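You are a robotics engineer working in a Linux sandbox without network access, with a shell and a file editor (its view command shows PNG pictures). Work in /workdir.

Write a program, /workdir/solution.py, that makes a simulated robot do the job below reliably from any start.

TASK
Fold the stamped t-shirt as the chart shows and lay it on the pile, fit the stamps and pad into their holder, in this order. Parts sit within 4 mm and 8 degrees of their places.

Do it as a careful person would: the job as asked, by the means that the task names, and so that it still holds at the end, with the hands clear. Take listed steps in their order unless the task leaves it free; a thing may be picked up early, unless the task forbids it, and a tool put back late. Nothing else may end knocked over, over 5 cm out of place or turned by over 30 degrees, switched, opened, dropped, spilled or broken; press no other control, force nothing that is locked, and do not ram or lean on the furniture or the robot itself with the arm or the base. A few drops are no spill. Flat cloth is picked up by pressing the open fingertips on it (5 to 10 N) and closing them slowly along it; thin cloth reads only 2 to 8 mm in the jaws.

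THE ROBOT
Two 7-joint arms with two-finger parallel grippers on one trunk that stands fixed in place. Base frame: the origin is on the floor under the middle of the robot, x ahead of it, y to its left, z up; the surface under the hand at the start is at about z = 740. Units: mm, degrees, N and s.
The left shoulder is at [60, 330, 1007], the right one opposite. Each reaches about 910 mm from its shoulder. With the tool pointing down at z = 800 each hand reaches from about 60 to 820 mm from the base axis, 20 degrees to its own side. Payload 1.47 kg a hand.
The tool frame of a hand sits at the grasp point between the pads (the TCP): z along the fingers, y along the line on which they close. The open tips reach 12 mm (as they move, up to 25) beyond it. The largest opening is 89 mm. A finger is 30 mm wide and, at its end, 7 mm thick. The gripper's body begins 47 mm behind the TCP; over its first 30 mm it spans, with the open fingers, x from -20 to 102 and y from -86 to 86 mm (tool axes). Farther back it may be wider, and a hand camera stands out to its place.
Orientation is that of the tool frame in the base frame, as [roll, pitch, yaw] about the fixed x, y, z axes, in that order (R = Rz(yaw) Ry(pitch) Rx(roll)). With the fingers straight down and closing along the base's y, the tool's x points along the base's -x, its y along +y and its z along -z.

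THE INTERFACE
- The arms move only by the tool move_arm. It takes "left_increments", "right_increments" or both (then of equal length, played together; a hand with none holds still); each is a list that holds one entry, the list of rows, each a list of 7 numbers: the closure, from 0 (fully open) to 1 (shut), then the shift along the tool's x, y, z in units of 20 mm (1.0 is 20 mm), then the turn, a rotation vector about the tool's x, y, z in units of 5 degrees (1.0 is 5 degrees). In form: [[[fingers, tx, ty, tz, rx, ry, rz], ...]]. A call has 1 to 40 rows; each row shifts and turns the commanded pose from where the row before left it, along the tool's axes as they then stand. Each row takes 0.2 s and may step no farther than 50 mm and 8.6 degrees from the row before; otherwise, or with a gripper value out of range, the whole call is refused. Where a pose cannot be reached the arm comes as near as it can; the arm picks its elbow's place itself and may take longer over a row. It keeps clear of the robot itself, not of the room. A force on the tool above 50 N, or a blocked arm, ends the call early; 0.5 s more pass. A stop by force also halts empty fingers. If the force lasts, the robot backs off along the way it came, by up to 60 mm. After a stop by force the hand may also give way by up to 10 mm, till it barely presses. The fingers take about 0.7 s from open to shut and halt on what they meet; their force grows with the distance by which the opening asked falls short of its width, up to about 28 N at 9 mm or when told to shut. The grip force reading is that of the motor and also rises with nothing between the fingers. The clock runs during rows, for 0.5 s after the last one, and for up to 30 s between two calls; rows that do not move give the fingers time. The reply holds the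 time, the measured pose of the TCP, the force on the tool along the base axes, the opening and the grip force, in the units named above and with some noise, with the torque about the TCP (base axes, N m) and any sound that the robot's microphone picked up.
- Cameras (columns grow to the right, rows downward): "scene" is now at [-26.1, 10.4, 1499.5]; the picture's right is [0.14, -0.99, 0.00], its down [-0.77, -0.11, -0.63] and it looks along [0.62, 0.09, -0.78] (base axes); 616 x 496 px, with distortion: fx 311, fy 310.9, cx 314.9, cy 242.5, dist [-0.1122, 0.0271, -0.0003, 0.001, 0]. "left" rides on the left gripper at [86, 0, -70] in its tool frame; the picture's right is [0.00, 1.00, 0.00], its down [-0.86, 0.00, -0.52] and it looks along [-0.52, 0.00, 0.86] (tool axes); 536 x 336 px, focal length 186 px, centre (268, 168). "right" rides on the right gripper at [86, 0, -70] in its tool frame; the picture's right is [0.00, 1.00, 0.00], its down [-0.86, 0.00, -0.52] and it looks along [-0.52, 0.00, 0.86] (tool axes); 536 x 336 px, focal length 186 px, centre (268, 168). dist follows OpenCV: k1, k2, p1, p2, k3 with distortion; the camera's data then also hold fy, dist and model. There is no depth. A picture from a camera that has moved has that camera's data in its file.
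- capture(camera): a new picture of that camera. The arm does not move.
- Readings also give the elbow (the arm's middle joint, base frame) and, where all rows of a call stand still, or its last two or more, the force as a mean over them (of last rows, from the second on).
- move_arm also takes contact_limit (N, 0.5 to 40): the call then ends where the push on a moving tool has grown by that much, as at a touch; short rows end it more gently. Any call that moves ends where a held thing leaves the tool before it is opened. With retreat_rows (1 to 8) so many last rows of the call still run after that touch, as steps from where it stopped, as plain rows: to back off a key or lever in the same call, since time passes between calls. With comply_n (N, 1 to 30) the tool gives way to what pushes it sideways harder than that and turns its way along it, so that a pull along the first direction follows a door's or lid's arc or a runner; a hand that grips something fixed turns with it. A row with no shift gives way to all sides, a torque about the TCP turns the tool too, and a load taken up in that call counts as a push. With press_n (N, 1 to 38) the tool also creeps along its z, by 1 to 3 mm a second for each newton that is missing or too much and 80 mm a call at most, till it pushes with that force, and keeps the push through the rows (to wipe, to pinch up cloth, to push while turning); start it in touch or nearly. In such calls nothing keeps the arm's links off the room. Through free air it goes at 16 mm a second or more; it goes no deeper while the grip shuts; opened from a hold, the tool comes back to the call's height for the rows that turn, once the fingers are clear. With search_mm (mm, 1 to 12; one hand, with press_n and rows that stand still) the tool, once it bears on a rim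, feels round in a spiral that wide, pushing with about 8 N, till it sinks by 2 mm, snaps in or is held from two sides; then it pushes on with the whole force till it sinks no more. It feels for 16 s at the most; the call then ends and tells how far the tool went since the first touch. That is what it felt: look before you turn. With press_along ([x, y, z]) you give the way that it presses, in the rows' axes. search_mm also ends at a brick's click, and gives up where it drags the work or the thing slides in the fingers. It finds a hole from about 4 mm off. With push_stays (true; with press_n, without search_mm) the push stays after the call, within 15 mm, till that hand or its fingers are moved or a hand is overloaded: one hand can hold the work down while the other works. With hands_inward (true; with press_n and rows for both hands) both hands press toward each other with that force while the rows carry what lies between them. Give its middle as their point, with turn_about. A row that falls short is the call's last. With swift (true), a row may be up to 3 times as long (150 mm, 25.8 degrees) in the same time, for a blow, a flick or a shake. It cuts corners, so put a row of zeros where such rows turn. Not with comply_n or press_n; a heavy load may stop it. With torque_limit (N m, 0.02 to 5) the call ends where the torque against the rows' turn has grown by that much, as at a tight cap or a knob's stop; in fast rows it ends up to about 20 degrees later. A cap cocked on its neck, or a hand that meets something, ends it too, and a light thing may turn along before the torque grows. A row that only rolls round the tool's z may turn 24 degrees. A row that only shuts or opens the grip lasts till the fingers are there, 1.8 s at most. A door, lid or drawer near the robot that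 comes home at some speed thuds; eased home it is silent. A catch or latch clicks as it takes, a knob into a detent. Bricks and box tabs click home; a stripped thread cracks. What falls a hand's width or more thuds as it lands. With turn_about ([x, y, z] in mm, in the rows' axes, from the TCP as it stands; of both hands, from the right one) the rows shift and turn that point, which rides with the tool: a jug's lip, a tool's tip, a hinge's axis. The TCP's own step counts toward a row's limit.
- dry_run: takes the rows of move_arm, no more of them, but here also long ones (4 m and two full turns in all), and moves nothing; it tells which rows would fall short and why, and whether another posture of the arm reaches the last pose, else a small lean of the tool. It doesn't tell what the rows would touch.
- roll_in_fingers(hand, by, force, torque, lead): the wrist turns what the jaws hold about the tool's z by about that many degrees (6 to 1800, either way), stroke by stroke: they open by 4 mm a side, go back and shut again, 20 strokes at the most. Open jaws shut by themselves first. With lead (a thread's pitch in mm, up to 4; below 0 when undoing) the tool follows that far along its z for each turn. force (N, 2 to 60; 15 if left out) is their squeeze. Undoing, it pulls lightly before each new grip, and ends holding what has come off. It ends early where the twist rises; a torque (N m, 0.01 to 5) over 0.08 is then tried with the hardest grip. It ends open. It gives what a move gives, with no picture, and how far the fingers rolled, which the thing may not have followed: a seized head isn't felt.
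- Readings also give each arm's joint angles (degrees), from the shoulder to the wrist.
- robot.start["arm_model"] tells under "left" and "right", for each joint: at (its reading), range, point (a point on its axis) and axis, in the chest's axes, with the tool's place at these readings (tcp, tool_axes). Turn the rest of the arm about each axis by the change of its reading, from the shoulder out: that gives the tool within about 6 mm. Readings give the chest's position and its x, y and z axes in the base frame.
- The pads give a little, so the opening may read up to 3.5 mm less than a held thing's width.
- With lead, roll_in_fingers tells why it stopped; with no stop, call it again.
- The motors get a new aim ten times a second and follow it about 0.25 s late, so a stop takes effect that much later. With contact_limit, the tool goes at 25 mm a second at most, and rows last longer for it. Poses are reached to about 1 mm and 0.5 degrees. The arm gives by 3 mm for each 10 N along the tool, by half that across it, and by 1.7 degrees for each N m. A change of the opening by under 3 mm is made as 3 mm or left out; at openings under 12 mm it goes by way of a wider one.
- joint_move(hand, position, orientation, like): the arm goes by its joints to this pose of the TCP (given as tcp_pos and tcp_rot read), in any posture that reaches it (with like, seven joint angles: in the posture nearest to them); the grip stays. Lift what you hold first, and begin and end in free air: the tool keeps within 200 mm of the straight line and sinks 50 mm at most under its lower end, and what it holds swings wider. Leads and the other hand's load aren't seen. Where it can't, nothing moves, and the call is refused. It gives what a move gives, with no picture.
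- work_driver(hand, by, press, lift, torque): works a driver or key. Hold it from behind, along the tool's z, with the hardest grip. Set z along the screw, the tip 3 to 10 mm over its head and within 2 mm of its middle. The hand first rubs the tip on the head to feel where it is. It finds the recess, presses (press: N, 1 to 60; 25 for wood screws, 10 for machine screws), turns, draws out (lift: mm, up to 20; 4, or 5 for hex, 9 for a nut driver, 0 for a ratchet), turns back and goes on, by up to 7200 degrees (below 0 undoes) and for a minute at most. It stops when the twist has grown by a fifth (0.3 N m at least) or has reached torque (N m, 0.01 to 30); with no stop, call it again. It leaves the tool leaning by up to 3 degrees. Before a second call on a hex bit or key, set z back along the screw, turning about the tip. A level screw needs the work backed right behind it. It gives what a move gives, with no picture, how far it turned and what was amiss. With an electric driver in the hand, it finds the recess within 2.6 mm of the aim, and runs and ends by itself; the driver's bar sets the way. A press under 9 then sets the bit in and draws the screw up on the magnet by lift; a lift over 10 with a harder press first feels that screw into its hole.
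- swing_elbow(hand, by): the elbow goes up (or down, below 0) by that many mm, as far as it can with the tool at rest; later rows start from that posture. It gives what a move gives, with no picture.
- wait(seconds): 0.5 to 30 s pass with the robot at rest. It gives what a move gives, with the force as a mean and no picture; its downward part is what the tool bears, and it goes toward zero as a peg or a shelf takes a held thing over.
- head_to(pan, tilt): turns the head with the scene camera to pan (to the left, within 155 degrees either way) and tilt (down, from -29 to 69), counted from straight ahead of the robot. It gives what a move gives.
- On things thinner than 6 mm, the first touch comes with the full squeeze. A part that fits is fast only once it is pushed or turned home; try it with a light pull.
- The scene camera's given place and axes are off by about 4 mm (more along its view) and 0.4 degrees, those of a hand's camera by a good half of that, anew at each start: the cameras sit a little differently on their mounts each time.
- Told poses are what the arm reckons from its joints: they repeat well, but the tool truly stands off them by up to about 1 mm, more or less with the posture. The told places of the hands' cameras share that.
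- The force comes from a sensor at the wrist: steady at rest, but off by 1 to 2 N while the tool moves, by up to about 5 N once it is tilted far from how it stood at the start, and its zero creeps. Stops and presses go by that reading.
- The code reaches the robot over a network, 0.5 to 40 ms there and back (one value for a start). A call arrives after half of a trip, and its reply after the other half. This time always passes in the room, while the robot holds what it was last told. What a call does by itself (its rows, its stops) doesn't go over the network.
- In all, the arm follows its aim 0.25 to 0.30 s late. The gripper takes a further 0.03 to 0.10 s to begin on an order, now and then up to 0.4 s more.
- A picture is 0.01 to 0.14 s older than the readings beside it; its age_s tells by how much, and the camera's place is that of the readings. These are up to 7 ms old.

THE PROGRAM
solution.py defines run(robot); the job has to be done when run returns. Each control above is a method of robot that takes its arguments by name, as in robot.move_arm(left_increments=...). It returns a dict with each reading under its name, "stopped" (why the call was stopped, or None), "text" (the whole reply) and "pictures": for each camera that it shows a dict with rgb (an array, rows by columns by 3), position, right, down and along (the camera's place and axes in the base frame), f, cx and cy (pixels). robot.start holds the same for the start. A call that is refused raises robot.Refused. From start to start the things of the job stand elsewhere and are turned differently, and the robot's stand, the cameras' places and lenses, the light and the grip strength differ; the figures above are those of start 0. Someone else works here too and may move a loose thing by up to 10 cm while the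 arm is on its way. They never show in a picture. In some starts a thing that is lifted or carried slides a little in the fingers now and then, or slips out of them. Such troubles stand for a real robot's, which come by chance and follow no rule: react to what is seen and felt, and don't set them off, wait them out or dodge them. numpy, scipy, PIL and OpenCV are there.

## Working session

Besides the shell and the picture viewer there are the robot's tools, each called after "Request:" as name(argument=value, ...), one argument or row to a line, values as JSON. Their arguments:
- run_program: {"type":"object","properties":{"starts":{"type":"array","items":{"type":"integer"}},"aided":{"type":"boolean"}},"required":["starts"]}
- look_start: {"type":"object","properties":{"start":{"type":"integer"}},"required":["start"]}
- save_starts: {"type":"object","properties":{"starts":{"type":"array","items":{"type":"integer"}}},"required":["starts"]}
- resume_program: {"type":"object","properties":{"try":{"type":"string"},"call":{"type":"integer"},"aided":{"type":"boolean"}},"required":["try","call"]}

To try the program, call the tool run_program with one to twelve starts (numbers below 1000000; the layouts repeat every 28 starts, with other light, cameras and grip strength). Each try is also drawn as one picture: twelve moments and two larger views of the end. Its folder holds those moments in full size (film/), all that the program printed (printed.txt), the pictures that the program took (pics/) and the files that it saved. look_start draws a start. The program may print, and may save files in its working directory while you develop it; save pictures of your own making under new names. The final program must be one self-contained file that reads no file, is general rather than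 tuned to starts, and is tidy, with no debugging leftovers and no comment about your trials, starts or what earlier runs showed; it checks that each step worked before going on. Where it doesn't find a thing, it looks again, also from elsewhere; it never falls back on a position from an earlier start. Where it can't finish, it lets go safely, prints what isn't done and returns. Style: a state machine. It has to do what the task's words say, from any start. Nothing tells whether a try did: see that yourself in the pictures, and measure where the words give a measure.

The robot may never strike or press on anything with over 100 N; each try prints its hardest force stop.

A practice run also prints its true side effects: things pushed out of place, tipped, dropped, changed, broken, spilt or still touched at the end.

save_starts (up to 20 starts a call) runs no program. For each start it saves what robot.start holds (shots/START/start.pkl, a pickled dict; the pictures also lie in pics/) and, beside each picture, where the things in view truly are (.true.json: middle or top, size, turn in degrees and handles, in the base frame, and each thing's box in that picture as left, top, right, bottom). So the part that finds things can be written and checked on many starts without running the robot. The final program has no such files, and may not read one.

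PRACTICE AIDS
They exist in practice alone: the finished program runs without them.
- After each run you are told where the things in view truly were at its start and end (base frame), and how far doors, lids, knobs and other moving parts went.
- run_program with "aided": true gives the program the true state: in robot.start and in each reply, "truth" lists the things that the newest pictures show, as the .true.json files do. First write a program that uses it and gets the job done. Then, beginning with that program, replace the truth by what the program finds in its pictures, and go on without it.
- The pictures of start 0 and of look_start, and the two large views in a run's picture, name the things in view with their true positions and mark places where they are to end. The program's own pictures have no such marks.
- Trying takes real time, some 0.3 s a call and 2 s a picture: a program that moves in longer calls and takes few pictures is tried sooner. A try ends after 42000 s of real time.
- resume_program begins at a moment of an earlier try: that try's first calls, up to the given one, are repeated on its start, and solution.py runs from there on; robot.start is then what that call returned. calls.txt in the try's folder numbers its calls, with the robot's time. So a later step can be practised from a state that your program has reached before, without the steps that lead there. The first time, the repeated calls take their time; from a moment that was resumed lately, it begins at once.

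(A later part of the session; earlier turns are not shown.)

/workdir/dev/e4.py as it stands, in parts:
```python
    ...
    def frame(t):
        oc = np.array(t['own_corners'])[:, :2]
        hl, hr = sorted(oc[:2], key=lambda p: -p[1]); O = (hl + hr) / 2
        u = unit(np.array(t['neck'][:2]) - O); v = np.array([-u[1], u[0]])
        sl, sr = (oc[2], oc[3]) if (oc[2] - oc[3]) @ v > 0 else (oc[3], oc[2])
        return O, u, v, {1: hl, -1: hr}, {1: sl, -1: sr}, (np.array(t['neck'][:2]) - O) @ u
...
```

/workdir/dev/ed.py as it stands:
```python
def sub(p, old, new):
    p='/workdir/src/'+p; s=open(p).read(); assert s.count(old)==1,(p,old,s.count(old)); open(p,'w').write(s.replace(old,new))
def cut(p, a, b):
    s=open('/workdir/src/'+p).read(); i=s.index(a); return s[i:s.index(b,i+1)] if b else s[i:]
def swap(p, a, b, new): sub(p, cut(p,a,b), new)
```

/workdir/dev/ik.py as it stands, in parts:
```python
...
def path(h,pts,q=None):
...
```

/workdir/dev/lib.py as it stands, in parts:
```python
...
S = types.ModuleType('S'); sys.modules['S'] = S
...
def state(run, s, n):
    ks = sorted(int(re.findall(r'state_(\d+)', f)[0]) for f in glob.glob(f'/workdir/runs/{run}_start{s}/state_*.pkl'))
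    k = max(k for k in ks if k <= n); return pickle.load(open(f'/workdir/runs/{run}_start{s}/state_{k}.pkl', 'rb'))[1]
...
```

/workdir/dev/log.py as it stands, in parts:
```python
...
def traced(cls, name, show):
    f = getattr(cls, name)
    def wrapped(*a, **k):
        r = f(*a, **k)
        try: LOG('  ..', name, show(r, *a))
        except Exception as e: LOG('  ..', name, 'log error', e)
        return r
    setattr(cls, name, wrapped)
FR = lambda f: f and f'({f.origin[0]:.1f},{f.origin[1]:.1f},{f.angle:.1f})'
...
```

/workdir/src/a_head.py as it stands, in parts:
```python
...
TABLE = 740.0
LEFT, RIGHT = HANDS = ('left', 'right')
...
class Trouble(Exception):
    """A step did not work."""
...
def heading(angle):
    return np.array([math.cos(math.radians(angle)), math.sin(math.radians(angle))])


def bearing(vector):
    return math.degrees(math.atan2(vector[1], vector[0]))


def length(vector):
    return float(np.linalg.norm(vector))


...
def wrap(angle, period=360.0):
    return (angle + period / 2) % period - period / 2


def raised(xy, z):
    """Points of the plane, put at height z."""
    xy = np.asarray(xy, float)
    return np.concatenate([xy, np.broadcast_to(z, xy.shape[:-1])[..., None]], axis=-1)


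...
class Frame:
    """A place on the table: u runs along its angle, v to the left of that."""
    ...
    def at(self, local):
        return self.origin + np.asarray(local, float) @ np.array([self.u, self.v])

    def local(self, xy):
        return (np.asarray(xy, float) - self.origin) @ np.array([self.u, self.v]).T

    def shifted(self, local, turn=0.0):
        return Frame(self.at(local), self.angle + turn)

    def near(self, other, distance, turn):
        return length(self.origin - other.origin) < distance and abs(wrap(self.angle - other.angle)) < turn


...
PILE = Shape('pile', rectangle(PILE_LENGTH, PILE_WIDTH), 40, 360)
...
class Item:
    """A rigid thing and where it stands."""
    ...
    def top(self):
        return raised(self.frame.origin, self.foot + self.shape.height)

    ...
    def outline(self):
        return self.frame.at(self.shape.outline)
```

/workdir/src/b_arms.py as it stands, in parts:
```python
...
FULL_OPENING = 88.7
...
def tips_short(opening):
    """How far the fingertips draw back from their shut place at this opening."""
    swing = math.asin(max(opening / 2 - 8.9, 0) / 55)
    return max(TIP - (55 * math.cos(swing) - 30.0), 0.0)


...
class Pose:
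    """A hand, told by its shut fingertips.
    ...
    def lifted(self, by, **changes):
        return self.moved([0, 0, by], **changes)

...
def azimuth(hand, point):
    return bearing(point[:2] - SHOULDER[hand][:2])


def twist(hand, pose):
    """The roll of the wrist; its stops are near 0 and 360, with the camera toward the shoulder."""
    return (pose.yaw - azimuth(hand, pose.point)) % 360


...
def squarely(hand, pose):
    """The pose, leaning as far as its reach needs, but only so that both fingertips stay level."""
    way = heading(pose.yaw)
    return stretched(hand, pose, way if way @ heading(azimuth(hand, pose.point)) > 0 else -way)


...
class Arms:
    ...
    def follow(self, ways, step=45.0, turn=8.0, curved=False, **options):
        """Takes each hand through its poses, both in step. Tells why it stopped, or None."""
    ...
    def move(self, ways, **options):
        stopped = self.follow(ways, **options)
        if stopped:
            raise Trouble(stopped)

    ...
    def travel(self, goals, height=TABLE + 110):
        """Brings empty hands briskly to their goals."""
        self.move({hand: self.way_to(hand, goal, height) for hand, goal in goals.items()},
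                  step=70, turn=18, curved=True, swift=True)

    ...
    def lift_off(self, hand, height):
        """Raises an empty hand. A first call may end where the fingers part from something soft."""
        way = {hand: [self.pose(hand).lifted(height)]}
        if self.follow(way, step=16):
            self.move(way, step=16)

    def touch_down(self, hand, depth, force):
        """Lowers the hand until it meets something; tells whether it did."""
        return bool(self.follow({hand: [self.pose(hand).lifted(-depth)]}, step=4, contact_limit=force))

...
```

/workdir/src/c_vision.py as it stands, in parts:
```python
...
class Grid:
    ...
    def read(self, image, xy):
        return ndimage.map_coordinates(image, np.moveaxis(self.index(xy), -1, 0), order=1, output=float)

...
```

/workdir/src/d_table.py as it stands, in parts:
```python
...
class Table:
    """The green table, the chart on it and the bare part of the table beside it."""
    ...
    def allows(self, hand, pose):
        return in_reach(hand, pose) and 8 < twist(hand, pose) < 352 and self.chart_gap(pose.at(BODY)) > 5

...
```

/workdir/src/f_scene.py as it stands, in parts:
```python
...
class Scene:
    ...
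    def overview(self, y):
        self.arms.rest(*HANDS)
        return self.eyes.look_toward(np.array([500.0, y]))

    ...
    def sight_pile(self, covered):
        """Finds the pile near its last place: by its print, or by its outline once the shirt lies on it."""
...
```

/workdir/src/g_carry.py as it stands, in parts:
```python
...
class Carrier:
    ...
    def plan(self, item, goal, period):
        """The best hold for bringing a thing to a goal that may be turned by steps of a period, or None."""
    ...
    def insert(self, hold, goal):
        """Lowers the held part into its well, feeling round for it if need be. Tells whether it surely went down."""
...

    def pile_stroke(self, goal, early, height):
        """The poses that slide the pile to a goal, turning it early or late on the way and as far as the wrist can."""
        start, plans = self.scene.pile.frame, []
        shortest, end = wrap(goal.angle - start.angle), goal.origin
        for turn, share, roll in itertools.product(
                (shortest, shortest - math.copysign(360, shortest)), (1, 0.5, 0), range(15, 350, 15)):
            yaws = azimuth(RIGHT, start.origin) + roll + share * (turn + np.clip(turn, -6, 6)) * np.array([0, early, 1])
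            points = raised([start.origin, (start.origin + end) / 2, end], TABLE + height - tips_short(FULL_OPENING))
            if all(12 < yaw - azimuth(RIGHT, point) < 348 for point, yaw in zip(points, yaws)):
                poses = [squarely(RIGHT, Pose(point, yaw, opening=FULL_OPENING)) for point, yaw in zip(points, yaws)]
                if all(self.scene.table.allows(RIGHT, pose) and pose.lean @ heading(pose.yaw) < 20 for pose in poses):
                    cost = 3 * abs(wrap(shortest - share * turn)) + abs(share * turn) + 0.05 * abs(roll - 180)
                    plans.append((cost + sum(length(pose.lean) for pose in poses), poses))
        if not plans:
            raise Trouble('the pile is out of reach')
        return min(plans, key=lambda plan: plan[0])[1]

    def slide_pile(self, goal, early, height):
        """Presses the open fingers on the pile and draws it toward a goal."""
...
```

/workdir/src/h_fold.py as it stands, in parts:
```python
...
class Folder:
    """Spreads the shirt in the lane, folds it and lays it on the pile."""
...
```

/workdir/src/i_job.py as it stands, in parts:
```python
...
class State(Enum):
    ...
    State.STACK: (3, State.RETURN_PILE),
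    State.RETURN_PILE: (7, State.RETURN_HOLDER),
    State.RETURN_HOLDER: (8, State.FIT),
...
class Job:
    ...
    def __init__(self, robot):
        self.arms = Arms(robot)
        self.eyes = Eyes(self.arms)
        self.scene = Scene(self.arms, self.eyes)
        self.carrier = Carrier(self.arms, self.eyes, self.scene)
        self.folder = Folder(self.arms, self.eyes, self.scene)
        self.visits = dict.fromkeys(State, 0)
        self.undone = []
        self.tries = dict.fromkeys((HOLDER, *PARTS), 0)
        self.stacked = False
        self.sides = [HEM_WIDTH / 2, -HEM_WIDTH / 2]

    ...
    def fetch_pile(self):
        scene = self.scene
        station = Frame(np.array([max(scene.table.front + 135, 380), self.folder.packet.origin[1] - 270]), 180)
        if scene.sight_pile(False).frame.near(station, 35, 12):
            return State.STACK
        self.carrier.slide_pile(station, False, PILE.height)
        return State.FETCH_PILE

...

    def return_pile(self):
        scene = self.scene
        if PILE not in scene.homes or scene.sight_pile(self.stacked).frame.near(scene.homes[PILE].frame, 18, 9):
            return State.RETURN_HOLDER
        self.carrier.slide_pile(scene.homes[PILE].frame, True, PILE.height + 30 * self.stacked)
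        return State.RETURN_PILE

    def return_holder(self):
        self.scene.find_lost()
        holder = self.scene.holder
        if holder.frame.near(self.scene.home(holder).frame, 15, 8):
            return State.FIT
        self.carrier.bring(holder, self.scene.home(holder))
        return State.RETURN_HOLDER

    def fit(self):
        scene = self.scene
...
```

```bash
cd /workdir; cat > tmp/e.py <<'EOF'
exec(open('/workdir/dev/ed.py').read())
# --- pile handling in its own file
swap('g_carry.py', '    def pile_stroke(', None, '\n')
s=open('/workdir/src/g_carry.py').read().rstrip('\n')+'\n\n\n'; open('/workdir/src/g_carry.py','w').write(s)
open('/workdir/src/g_pile.py','w').write('''# ---------------------------------------------------------------- sliding the pile

@dataclass(frozen=True)
class Pusher:
    """Open fingers against the foot of the pile, leaning clear of what lies on it.

    The side is the angle of its normal in the pile's frame. A flip of 180 has the camera over the pile.
    """
    hand: str
    side: float
    flip: float
    aside: float = 0.0

    def pose(self, pile, gap=0.0):
        face, half = pile.shifted((0, 0), self.side), abs(PILE.outline[0] @ heading(self.side))
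        tips = Pose(raised(face.at((half + 17 + gap, self.aside)), TABLE + 9.5),
                    face.angle + 180 + self.flip, -25 * face.u, FULL_OPENING)
        return replace(tips, point=tips.at((0, 0, tips_short(FULL_OPENING))))


class Slider:
    """Draws the bare pile by its top, and pushes it by its sides once the shirt lies on it."""

    def __init__(self, arms, scene):
        self.arms, self.scene = arms, scene

    def drawing(self, goal):
        """The poses that draw the pile to a goal, turning it late on the way and as far as the wrist can."""
        start, plans = self.scene.pile.frame, []
        shortest = wrap(goal.angle - start.angle)
        points = raised([start.origin, (start.origin + goal.origin) / 2, goal.origin],
                        TABLE + PILE.height - tips_short(FULL_OPENING))
        for turn, share, roll in itertools.product(
                (shortest, shortest - math.copysign(360, shortest)), (1, 0.5, 0), range(15, 350, 15)):
            yaws = azimuth(RIGHT, start.origin) + roll + share * (turn + np.clip(turn, -6, 6)) * np.array([0, 0, 1])
            if all(12 < yaw - azimuth(RIGHT, point) < 348 for point, yaw in zip(points, yaws)):
                poses = [squarely(RIGHT, Pose(point, yaw, opening=FULL_OPENING)) for point, yaw in zip(points, yaws)]
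                if all(self.scene.table.allows(RIGHT, pose) and pose.lean @ heading(pose.yaw) < 20 for pose in poses):
                    cost = 3 * abs(wrap(shortest - share * turn)) + abs(share * turn) + 0.05 * abs(roll - 180)
                    plans.append((cost + sum(length(pose.lean) for pose in poses), poses))
        if not plans:
            raise Trouble('the pile is out of reach')
        return min(plans, key=lambda plan: plan[0])[1]

    def draw(self, goal):
        """Presses the open fingers on the pile and draws it toward a goal."""
        arms, scene = self.arms, self.scene
        poses = self.drawing(goal)
        scene.homes.setdefault(PILE, scene.pile)
        arms.rest(LEFT)
        arms.travel({RIGHT: poses[0].lifted(14)})
        if not arms.touch_down(RIGHT, 26, 4):
            raise Trouble('the fingers missed the pile')
        sunk = arms.pose(RIGHT).point[2] - poses[0].point[2]
        arms.follow({RIGHT: [pose.lifted(sunk) for pose in [poses[0]] * 3 + poses + [poses[-1]]]},
                    step=18, turn=6, press_n=8)
        reached = arms.pose(RIGHT)
        scene.pile = Item(PILE, Frame(reached.point[:2], scene.pile.frame.angle + reached.yaw - poses[0].yaw))
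        arms.lift_off(RIGHT, 60)

    def pusher(self, hand, side, frames, aside=0.0):
        """The pusher that can follow one side of the pile through these frames, or None."""
        for flip in (0, 180):
            pusher = Pusher(hand, side, flip, aside)
            poses = [pusher.pose(frame, gap) for frame in frames for gap in (0, 30)]
            if (all(self.scene.table.allows(hand, pose) for pose in poses)
                    and np.ptp([twist(hand, pose) for pose in poses]) < 200):
                return pusher
        return None

    def shove(self, pushers, frames):
        """Sets the fingers down beside the pile, takes it through these frames and lifts them off."""
        arms, first, last = self.arms, frames[0], frames[-1]
        arms.rest(*(hand for hand in HANDS if hand not in pushers))
        arms.travel({hand: pusher.pose(first, 30).lifted(70) for hand, pusher in pushers.items()}, TABLE + 150)
        arms.move({hand: [pusher.pose(first, 30)] for hand, pusher in pushers.items()}, step=25)
        self.scene.pile = Item(PILE, last)
        arms.move({hand: [pusher.pose(first, gap) for gap in (20, 10, 4, 0)] + [pusher.pose(frame) for frame in frames]
                   + [pusher.pose(last, gap) for gap in (0, 15, 30)] + [pusher.pose(last, 30).lifted(70)]
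                   for hand, pusher in pushers.items()}, step=25)

    def turn(self, angle):
        """Turns the pile between both hands toward an angle, as far as they can in one stroke."""
        pile, strokes = self.scene.pile.frame, []
        wanted = wrap(angle - pile.angle)
        for side, turn in itertools.product(range(0, 360, 90), (wanted, *range(-100, 101, 10))):
            frames = [pile.shifted((0, 0), step) for step in np.linspace(0, turn, 2 + int(abs(turn) / 6))]
            if all(58 < (frame.angle + side) % 360 < 162 for frame in frames):
                strokes.append((abs(wrap(wanted - turn)), side, frames))
        for rest, side, frames in sorted(strokes, key=lambda stroke: stroke[0]):
            pushers = {LEFT: self.pusher(LEFT, side, frames[::3] + frames[-1:]),
                       RIGHT: self.pusher(RIGHT, side + 180, frames[::3] + frames[-1:])}
            if all(pushers.values()) and len(frames) > 2:
                return self.shove(pushers, frames)
        raise Trouble('the pile cannot be turned here')

    def push(self, goal):
        """Pushes the pile toward a goal with the right hand, from the side that suits best."""
        pile = self.scene.pile.frame
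        error = pile.local(goal.origin)
        for side in sorted(range(0, 360, 90), key=lambda side: error @ heading(side))[:2]:
            slant = np.clip(wrap(bearing(-error) - side), -28, 28)
            way = -heading(side + slant)
            distance = error @ way
            turn = np.clip(wrap(goal.angle - pile.angle), -distance / 20, distance / 20)
            frames = [pile.shifted(way * distance * share, turn * share) for share in (0, 0.5, 1)]
            pusher = self.pusher(RIGHT, side, frames, 85 * math.tan(math.radians(slant)))
            if pusher and distance > 8:
                return self.shove({RIGHT: pusher}, frames)
        raise Trouble('the pile cannot be pushed there')


''')
sub('i_job.py', "        self.folder = Folder(", "        self.slider = Slider(self.arms, self.scene)\n        self.folder = Folder(")
sub('i_job.py', "self.carrier.slide_pile(station, False, PILE.height)", "self.slider.draw(station)")
swap('i_job.py', "    def return_pile(self):", "    def return_holder", '''    def return_pile(self):
        scene = self.scene
        if PILE not in scene.homes:
            return State.RETURN_HOLDER
        pile, home = scene.sight_pile(self.stacked).frame, scene.homes[PILE].frame
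        if pile.near(home, 22, 14):
            return State.RETURN_HOLDER
        if not self.stacked:
            self.slider.draw(home)
        elif abs(wrap(home.angle - pile.angle)) > max(14, min(length(home.origin - pile.origin) / 20, 20)):
            self.slider.turn(home.angle)
        else:
            self.slider.push(home)
        return State.RETURN_PILE

''')
sub('i_job.py', "State.RETURN_PILE: (7,", "State.RETURN_PILE: (10,")
EOF
python3 tmp/e.py; cat > dev/x1.py <<'EOF'

STOP = ('RETURN_HOLDER',); MOST = {'STACK': 1, 'RETURN_PILE': 7}
def finish(job):
    job.scene.overview(job.scene.pile.top[1])
traced(Slider, 'shove', lambda r, s, p, f: ([(x.hand, x.side, x.flip, round(x.aside)) for x in p.values()], FR(f[0]), FR(f[-1])))
EOF
./build.sh "dev/log.py tmp/resume.py dev/x1.py"
cat > tmp/t12.py <<'EOF'
import sys; sys.path.insert(0,'/workdir/dev')
from lib import *
import types
for s,st in ((336,(483,-254,180)),(360,(435,-360,200)),(354,(440,-310,200)),(339,(535,-310,200)),(337,(395,-310,200)),(360,(485,-450,205))):
    d=state('014',s,120); t=d['table']; sc=types.SimpleNamespace(table=S.Table(t[0],t[1],t[2],S.Frame(*t[3]),t[4],None),pile=S.Item(S.PILE,S.Frame(np.array(st[:2],float),st[2])))
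    home=S.Frame(d['pile'][1],d['pile'][2]); sl=S.Slider(None,sc); out=[]
    def shove(p,f): out.append(f"{[(x.hand[0],x.side,x.flip,round(x.aside)) for x in p.values()]}->{f[-1].origin.round()},{S.wrap(f[-1].angle):.0f}"); sc.pile=S.Item(S.PILE,f[-1])
    sl.shove=shove; t0=time.time()
    for k in range(8):
        p=sc.pile.frame
        if p.near(home,22,14): break
        try:
            if abs(S.wrap(home.angle-p.angle))>max(14,min(S.length(home.origin-p.origin)/20,20)): sl.turn(home.angle)
            else: sl.push(home)
        except S.Trouble as e: out.append(str(e)); break
    print(s,home.origin.round(),round(home.angle),*out,round(time.time()-t0,1),sep='\n   ' if 0 else ' ')
EOF
python3 tmp/t12.py
```

```text
1920 solution.py
336 [ 529. -400.] -21 [('l', 270, 180, 0), ('r', 450, 0, 0)]->[ 483. -254.],-110 [('l', 180, 180, 0), ('r', 360, 0, 0)]->[ 483. -254.],-21 [('r', 90, 0, 45)]->[ 502. -403.],-21 [('r', 180, 180, 45)]->[ 529. -400.],-21 0.0
360 [ 488. -844.] 31 [('l', 270, 0, 0), ('r', 450, 0, 0)]->[ 435. -360.],150 [('l', 0, 180, 0), ('r', 180, 0, 0)]->[ 435. -360.],60 [('l', 90, 180, 0), ('r', 270, 0, 0)]->[ 435. -360.],31 [('r', 90, 0, -40)]->[ 488. -844.],31 0.0
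354 [ 527. -560.] 29 [('l', 270, 0, 0), ('r', 450, 0, 0)]->[ 440. -310.],150 [('l', 0, 180, 0), ('r', 180, 0, 0)]->[ 440. -310.],60 [('l', 90, 180, 0), ('r', 270, 0, 0)]->[ 440. -310.],29 [('r', 90, 0, -15)]->[ 527. -560.],29 0.0
339 [ 579. -650.] 17 [('l', 270, 180, 0), ('r', 450, 0, 0)]->[ 535. -310.],-120 [('l', 270, 180, 0), ('r', 450, 0, 0)]->[ 535. -310.],160 [('l', 270, 180, 0), ('r', 450, 0, 0)]->[ 535. -310.],-120 [('l', 270, 180, 0), ('r', 450, 0, 0)]->[ 535. -310.],160 [('l', 270, 180, 0), ('r', 450, 0, 0)]->[ 535. -310.],-120 [('l', 270, 180, 0), ('r', 450, 0, 0)]->[ 535. -310.],160 [('l', 270, 180, 0), ('r', 450, 0, 0)]->[ 535. -310.],-120 [('l', 270, 180, 0), ('r', 450, 0, 0)]->[ 535. -310.],160 0.2
337 [ 483. -475.] 17 [('l', 270, 180, 0), ('r', 450, 0, 0)]->[ 395. -310.],-110 [('l', 180, 180, 0), ('r', 360, 0, 0)]->[ 395. -310.],-20 [('l', 90, 0, 0), ('r', 270, 0, 0)]->[ 395. -310.],17 [('r', 90, 0, 17)]->[ 483. -475.],17 0.0
360 [ 488. -844.] 31 [('l', 270, 180, 0), ('r', 450, 0, 0)]->[ 485. -450.],-175 [('l', 270, 180, 0), ('r', 450, 180, 0)]->[ 485. -450.],-125 [('l', 270, 180, 0), ('r', 450, 180, 0)]->[ 485. -450.],-175 [('l', 270, 180, 0), ('r', 450, 180, 0)]->[ 485. -450.],-125 [('l', 270, 180, 0), ('r', 450, 180, 0)]->[ 485. -450.],-175 [('l', 270, 180, 0), ('r', 450, 180, 0)]->[ 485. -450.],-125 [('l', 270, 180, 0), ('r', 450, 180, 0)]->[ 485. -450.],-175 [('l', 270, 180, 0), ('r', 450, 180, 0)]->[ 485. -450.],-125 0.1
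```

```bash
cd /workdir && wc -l src/*.py && cat build.sh
```

```text
  159 src/a_head.py
  244 src/b_arms.py
  330 src/c_vision.py
   70 src/d_table.py
  104 src/e_cloth.py
  227 src/f_scene.py
  212 src/g_carry.py
  112 src/g_pile.py
  181 src/h_fold.py
  172 src/i_job.py
 1811 total
#!/bin/sh
# build.sh [dbg file]: joins src/ into solution.py (a dbg file is appended for practice runs)
cd /workdir; cat src/[a-z]_*.py $1 > solution.py; python3 -m py_compile solution.py && wc -l solution.py
```

```bash
cd /workdir && cat src/a_head.py src/b_arms.py
```

```text
"""Fold the stamped t-shirt onto its pile, then fit the stamps and the ink pad into their holder.

The shirt needs both hands, so it is folded in a work zone that both arms reach. Whatever stands
in that zone is set aside first. The pile is drawn up to the folded shirt and pushed back with it.
Units are mm, degrees and N, in the base frame.
"""
import contextlib
import itertools
import math
from dataclasses import dataclass, field, replace
from enum import Enum
from functools import cached_property

import cv2
import numpy as np
from scipy import ndimage, optimize
from scipy.spatial.transform import Rotation

TABLE = 740.0
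LEFT, RIGHT = HANDS = ('left', 'right')
SIDE = {LEFT: 1, RIGHT: -1}
OTHER = {LEFT: RIGHT, RIGHT: LEFT}


class Trouble(Exception):
    """A step did not work."""


# ---------------------------------------------------------------- plane geometry

def heading(angle):
    return np.array([math.cos(math.radians(angle)), math.sin(math.radians(angle))])


def bearing(vector):
    return math.degrees(math.atan2(vector[1], vector[0]))


def length(vector):
    return float(np.linalg.norm(vector))


def unit(vector):
    return np.asarray(vector, float) / max(length(vector), 1e-9)


def wrap(angle, period=360.0):
    return (angle + period / 2) % period - period / 2


def raised(xy, z):
    """Points of the plane, put at height z."""
    xy = np.asarray(xy, float)
    return np.concatenate([xy, np.broadcast_to(z, xy.shape[:-1])[..., None]], axis=-1)


@dataclass(frozen=True)
class Frame:
    """A place on the table: u runs along its angle, v to the left of that."""
    origin: np.ndarray
    angle: float = 0.0

    @property
    def u(self):
        return heading(self.angle)

    @property
    def v(self):
        return heading(self.angle + 90)

    def at(self, local):
        return self.origin + np.asarray(local, float) @ np.array([self.u, self.v])

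    def local(self, xy):
        return (np.asarray(xy, float) - self.origin) @ np.array([self.u, self.v]).T

    def shifted(self, local, turn=0.0):
        return Frame(self.at(local), self.angle + turn)

    def near(self, other, distance, turn):
        return length(self.origin - other.origin) < distance and abs(wrap(self.angle - other.angle)) < turn


def rectangle(along, across):
    return np.array([[1, -1], [1, 1], [-1, 1], [-1, -1]]) * [along / 2, across / 2]


def regular(sides, flats):
    radius = flats / 2 / math.cos(math.pi / sides)
    return np.array([radius * heading(360 * (k + 0.5) / sides) for k in range(sides)])


def edge_samples(outline, spacing):
    """Points along a counter-clockwise outline, with their outward normals."""
    points, normals = [], []
    for start, end in zip(outline, np.roll(outline, -1, axis=0)):
        count = max(1, round(length(end - start) / spacing))
        points += [start + (end - start) * (k + 0.5) / count for k in range(count)]
        normals += [heading(bearing(end - start) - 90)] * count
    return np.array(points), np.array(normals)


def gap_to(outline, points):
    """The least distance of these points from a polygon; below 0 inside it."""
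    polygon = np.float32(outline)
    return min(-cv2.pointPolygonTest(polygon, (float(x), float(y)), True) for x, y in points)


# ---------------------------------------------------------------- the things of the job

@dataclass(frozen=True, eq=False)
class Shape:
    """An upright prism. A grip is (angle of the closing line, width, middle)."""
    name: str
    outline: np.ndarray
    height: float
    period: int
    grips: tuple = ()
    well: tuple = ()


def grips_across(*widths):
    """Grips through the middle, on evenly spaced pairs of faces."""
    return tuple((180 * k / len(widths), width, (0, 0)) for k, width in enumerate(widths))


SQUARE = Shape('square stamp', rectangle(37, 37), 28, 90, grips_across(37, 37), (0.5, 31.0))
ROUND = Shape('round stamp', regular(36, 40), 28, 60, grips_across(40, 40, 40), (-58.0, 31.0))
HEXAGON = Shape('hexagon stamp', regular(6, 39), 28, 60, grips_across(39, 39, 39), (-58.0, -28.7))
OBLONG = Shape('oblong stamp', rectangle(28, 50), 28, 180, grips_across(28, 50), (0.3, -27.5))
PAD = Shape('ink pad', rectangle(48, 70), 22, 180, grips_across(48, 70), (56.5, -0.6))
PARTS = (SQUARE, ROUND, HEXAGON, OBLONG, PAD)
HOLDER = Shape('holder', rectangle(180, 124), 17, 360, ((90, 73.5, (0.5, -25.2)),))
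WELL_DEPTH = 9.0
WELL_PLAY = 1.0
PILE_LENGTH, PILE_WIDTH = 224.0, 186.0
PILE = Shape('pile', rectangle(PILE_LENGTH, PILE_WIDTH), 40, 360)
PRINT_MARKS = np.array([(u, v) for u in (0, -87) for v in (-66, -22, 22, 66)] + [(-45, v) for v in (-44, 0, 44)])
PLAIN_MARKS = np.array([(u, v) for u in (40, 70) for v in (-66, -22, 22, 66)])
HEM_WIDTH, SHIRT_LENGTH = 310.0, 430.0
CHART_HEIGHT, CHART_SLOPE = 265.0, 0.36


@dataclass(eq=False)
class Item:
    """A rigid thing and where it stands."""
    shape: Shape
    frame: Frame
    foot: float = TABLE

    @property
    def top(self):
        return raised(self.frame.origin, self.foot + self.shape.height)

    @property
    def outline(self):
        return self.frame.at(self.shape.outline)


# ---------------------------------------------------------------- the arms

SHOULDER = {hand: np.array([60.0, 330.0 * SIDE[hand], 1007.0]) for hand in HANDS}
REST_JOINTS = [-73.0, -10.0, 0.0, 138.0, 0.0, 52.0]
WRIST_BACK, WRIST_ASIDE, WRIST_REACH = 247.0, 76.0, 634.0
FULL_OPENING = 88.7
TIP = 24.0
CAMERA = np.array([86.0, 0.0, -70.0 - TIP])
BODY = np.array([*itertools.product((-15, 15), (-30, 30), (0,)), *itertools.product((-20, 102), (-86, 86), (-71,)),
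                 *itertools.product((115,), (-45, 45), (-94,)), *itertools.product((-45, 45), (-45, 45), (-130, -250))])


def tips_short(opening):
    """How far the fingertips draw back from their shut place at this opening."""
    swing = math.asin(max(opening / 2 - 8.9, 0) / 55)
    return max(TIP - (55 * math.cos(swing) - 30.0), 0.0)


@dataclass(frozen=True)
class Pose:
    """A hand, told by its shut fingertips.

    At yaw 0 the fingers close along y and the camera is on the robot's side. The lean is a level
    vector: the way in which the fingers point, and by how many degrees. An opening of None stays.
    """
    point: np.ndarray
    yaw: float
    lean: np.ndarray = field(default_factory=lambda: np.zeros(2))
    opening: float = None

    @cached_property
    def axes(self):
        leaning = Rotation.from_rotvec([self.lean[1], -self.lean[0], 0], degrees=True)
        return (leaning * Rotation.from_euler('yz', [180, self.yaw], degrees=True)).as_matrix()

    @property
    def tcp(self):
        return self.point - TIP * self.axes[:, 2]

    def at(self, local):
        return self.point + np.asarray(local, float) @ self.axes.T

    def moved(self, shift, **changes):
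        return replace(self, point=self.point + np.asarray(shift, float), **changes)

    def lifted(self, by, **changes):
        return self.moved([0, 0, by], **changes)

    def toward(self, goal, share):
        return Pose(self.point + (goal.point - self.point) * share, self.yaw + (goal.yaw - self.yaw) * share,
                    self.lean + (goal.lean - self.lean) * share, goal.opening)


def azimuth(hand, point):
    return bearing(point[:2] - SHOULDER[hand][:2])


def twist(hand, pose):
    """The roll of the wrist; its stops are near 0 and 360, with the camera toward the shoulder."""
    return (pose.yaw - azimuth(hand, pose.point)) % 360


def in_reach(hand, pose):
    along = pose.axes[:, 2]
    wrist = pose.tcp - WRIST_BACK * along - SHOULDER[hand]
    return length(wrist - WRIST_ASIDE * unit(wrist - (wrist @ along) * along)) < WRIST_REACH


def stretched(hand, pose, way=None):
    """The pose, leaning as far as its reach needs: outward, or else along the given way."""
    way = heading(azimuth(hand, pose.point)) if way is None else way
    for angle in range(0, 60, 2):
        leaning = replace(pose, lean=pose.lean + angle * way)
        if in_reach(hand, leaning):
            break
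    return leaning


def squarely(hand, pose):
    """The pose, leaning as far as its reach needs, but only so that both fingertips stay level."""
    way = heading(pose.yaw)
    return stretched(hand, pose, way if way @ heading(azimuth(hand, pose.point)) > 0 else -way)


def looking(hand, target, distance, yaw):
    """The pose in which the hand's camera has a target in the part of its picture that the fingers leave free."""
    pose = Pose(target, yaw, opening=FULL_OPENING)
    for _ in range(4):
        point = target - pose.axes @ (CAMERA + distance * unit([-0.27, 0, 1]))
        pose = stretched(hand, Pose(point, yaw, opening=FULL_OPENING))
    return pose


class Arms:
    """Moves the hands through poses and keeps the newest readings."""

    def __init__(self, robot):
        self.robot = robot
        self.readings = robot.start
        self.asked = {hand: self.opening(hand) for hand in HANDS}
        self.resting = {LEFT: np.array([170.0, 730.0, 880.0]), RIGHT: np.array([170.0, -630.0, 880.0])}
        self.clearance = lambda points: math.inf

    def call(self, control, **arguments):
        try:
            self.readings = getattr(self.robot, control)(**arguments)
        except self.robot.Refused as refusal:
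            self.readings = self.robot.wait(seconds=0.5)
            raise Trouble(f'{control} was refused: {refusal}') from refusal
        return self.readings['stopped']

    def opening(self, hand):
        return self.readings[hand + '_opening']

    def pose(self, hand):
        axes = Rotation.from_euler('xyz', self.readings[hand + '_tcp_rot'], degrees=True).as_matrix()
        point = np.array(self.readings[hand + '_tcp_pos']) + TIP * axes[:, 2]
        lean = unit(axes[:2, 2]) * math.degrees(math.acos(min(1.0, -axes[2, 2])))
        upright = Pose(point, 0, lean).axes.T @ axes
        yaw = -bearing(upright[:2, 0])
        rolled = azimuth(hand, point) + 180 + SIDE[hand] * self.readings[hand + '_joint angles'][6]
        return Pose(point, rolled + wrap(yaw - rolled), lean, self.asked[hand])

    @staticmethod
    def next_pose(hand, last, goal):
        """The goal within reach, with its yaw on a way from the last pose that avoids the wrist's stops."""
        facing, slack = azimuth(hand, goal.point), 15 if last.opening else 100
        rolls = [roll for roll in twist(hand, goal) + np.array([-360, 0, 360]) if -slack < roll < 360 + slack]
        roll = np.clip(min(rolls, key=lambda roll: abs(facing + roll - last.yaw)), 6, 354)
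        return stretched(hand, replace(goal, yaw=facing + roll,
                                       opening=last.opening if goal.opening is None else goal.opening))

    @staticmethod
    def rows(poses):
        rows = []
        for before, after in zip(poses, poses[1:]):
            axes = before.axes
            shift = axes.T @ (after.tcp - before.tcp) / 20
            turn = Rotation.from_matrix(axes.T @ after.axes).as_rotvec(degrees=True) / 5
            closure = np.clip(1 - after.opening / FULL_OPENING, 0, 1)
            rows.append([float(value) for value in (closure, *shift, *turn)])
        return rows

    @staticmethod
    def between(hand, last, goal, share, curved):
        """A pose on the straight way, or on a curve round the shoulder."""
        pose = last.toward(goal, share)
        if not curved:
            return pose
        centre = SHOULDER[hand][:2]
        radius, angle = np.dot([1 - share, share], [(length(end.point[:2] - centre), azimuth(hand, end.point))
                                                    for end in (last, goal)])
        return replace(pose, point=raised(centre + radius * heading(angle), pose.point[2]))

    def follow(self, ways, step=45.0, turn=8.0, curved=False, **options):
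        """Takes each hand through its poses, both in step. Tells why it stopped, or None."""
        paths = {hand: [self.pose(hand)] for hand in ways}
        for index in range(max(len(way) for way in ways.values())):
            legs = {hand: (path[-1], self.next_pose(hand, path[-1], ways[hand][min(index, len(ways[hand]) - 1)]))
                    for hand, path in paths.items()}
            count = max(math.ceil(max(length(goal.point - last.point) / step, 0.5,
                                      (abs(goal.yaw - last.yaw) + length(goal.lean - last.lean)) / turn))
                        for last, goal in legs.values())
            for hand, (last, goal) in legs.items():
                paths[hand] += [self.between(hand, last, goal, (k + 1) / count, curved) for k in range(count)]
        for first in range(0, max(len(path) for path in paths.values()) - 1, 40):
            parts = {hand: path[first:first + 41] for hand, path in paths.items()}
            self.asked.update({hand: part[-1].opening for hand, part in parts.items()})
            stopped = self.call('move_arm', **options,
                                **{hand + '_increments': [self.rows(part)] for hand, part in parts.items()})
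            if stopped:
                return stopped
        for hand, path in paths.items():
            if 'press_n' not in options and length(self.pose(hand).point - path[-1].point) > 25:
                return f'the {hand} hand fell short'
        return None

    def move(self, ways, **options):
        stopped = self.follow(ways, **options)
        if stopped:
            raise Trouble(stopped)

    def way_to(self, hand, goal, height):
        """Poses that lead to a goal at a safe height, drawn in toward the robot as far as the chart needs."""
        start, end = (pose.lifted(max(height - pose.point[2], 0)) for pose in (self.pose(hand), goal))
        end = self.next_pose(hand, start, end)
        for back in (0, 60, 130, 220):
            drawn_in = [pose.moved([-np.clip(pose.point[0] - 250, 0, back), 0, 0]) for pose in (start, end) if back]
            way = [start, *drawn_in, end]
            if all(self.clearance(self.between(hand, last, following, share, True).at(BODY)) > 0
                   for last, following in zip(way, way[1:]) for share in np.linspace(0.1, 0.9, 9)):
                break
        return way + [goal]

    def travel(self, goals, height=TABLE + 110):
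        """Brings empty hands briskly to their goals."""
        self.move({hand: self.way_to(hand, goal, height) for hand, goal in goals.items()},
                  step=70, turn=18, curved=True, swift=True)

    def askew(self, hand):
        """How far the arm's links have rolled out of their upright plane."""
        return np.abs(self.readings[hand + '_joint angles'])[[2, 4]].max()

    def rest(self, *hands):
        """Takes hands out of the way and out of the head's view, and sets their elbows upright."""
        goals = {}
        for hand in hands:
            now, point = self.pose(hand), self.resting[hand]
            if length(now.point - point) > 20:
                goals[hand] = Pose(point, azimuth(hand, point) + np.clip(now.yaw - azimuth(hand, now.point), 60, 300))
        if goals:
            self.travel(goals)
        for hand in hands:
            if self.askew(hand) > 25:
                with contextlib.suppress(Trouble):
                    self.call('joint_move', hand=hand, position=self.readings[hand + '_tcp_pos'],
                              orientation=self.readings[hand + '_tcp_rot'],
                              like=REST_JOINTS + [float(SIDE[hand] * (twist(hand, self.pose(hand)) - 180))])

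    def lift_off(self, hand, height):
        """Raises an empty hand. A first call may end where the fingers part from something soft."""
        way = {hand: [self.pose(hand).lifted(height)]}
        if self.follow(way, step=16):
            self.move(way, step=16)

    def touch_down(self, hand, depth, force):
        """Lowers the hand until it meets something; tells whether it did."""
        return bool(self.follow({hand: [self.pose(hand).lifted(-depth)]}, step=4, contact_limit=force))

    def grip(self, hand, opening):
        self.move({hand: [replace(self.pose(hand), opening=opening)]})

    def let_go(self):
        """Sets down what the hands hold, opens them and lifts them clear."""
        for hand in HANDS:
            if self.asked[hand] == 0 and self.opening(hand) > 15:
                self.touch_down(hand, self.pose(hand).point[2] - TABLE, 4)
            if self.asked[hand] == 0:
                self.follow({hand: [replace(self.pose(hand), opening=min(self.opening(hand) + 16, FULL_OPENING))]})
        self.follow({hand: [self.pose(hand).lifted(max(TABLE + 110 - self.pose(hand).point[2], 0))] for hand in HANDS},
                    step=20)
        self.follow({hand: [replace(self.pose(hand), opening=60)] * 3 for hand in HANDS})
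```

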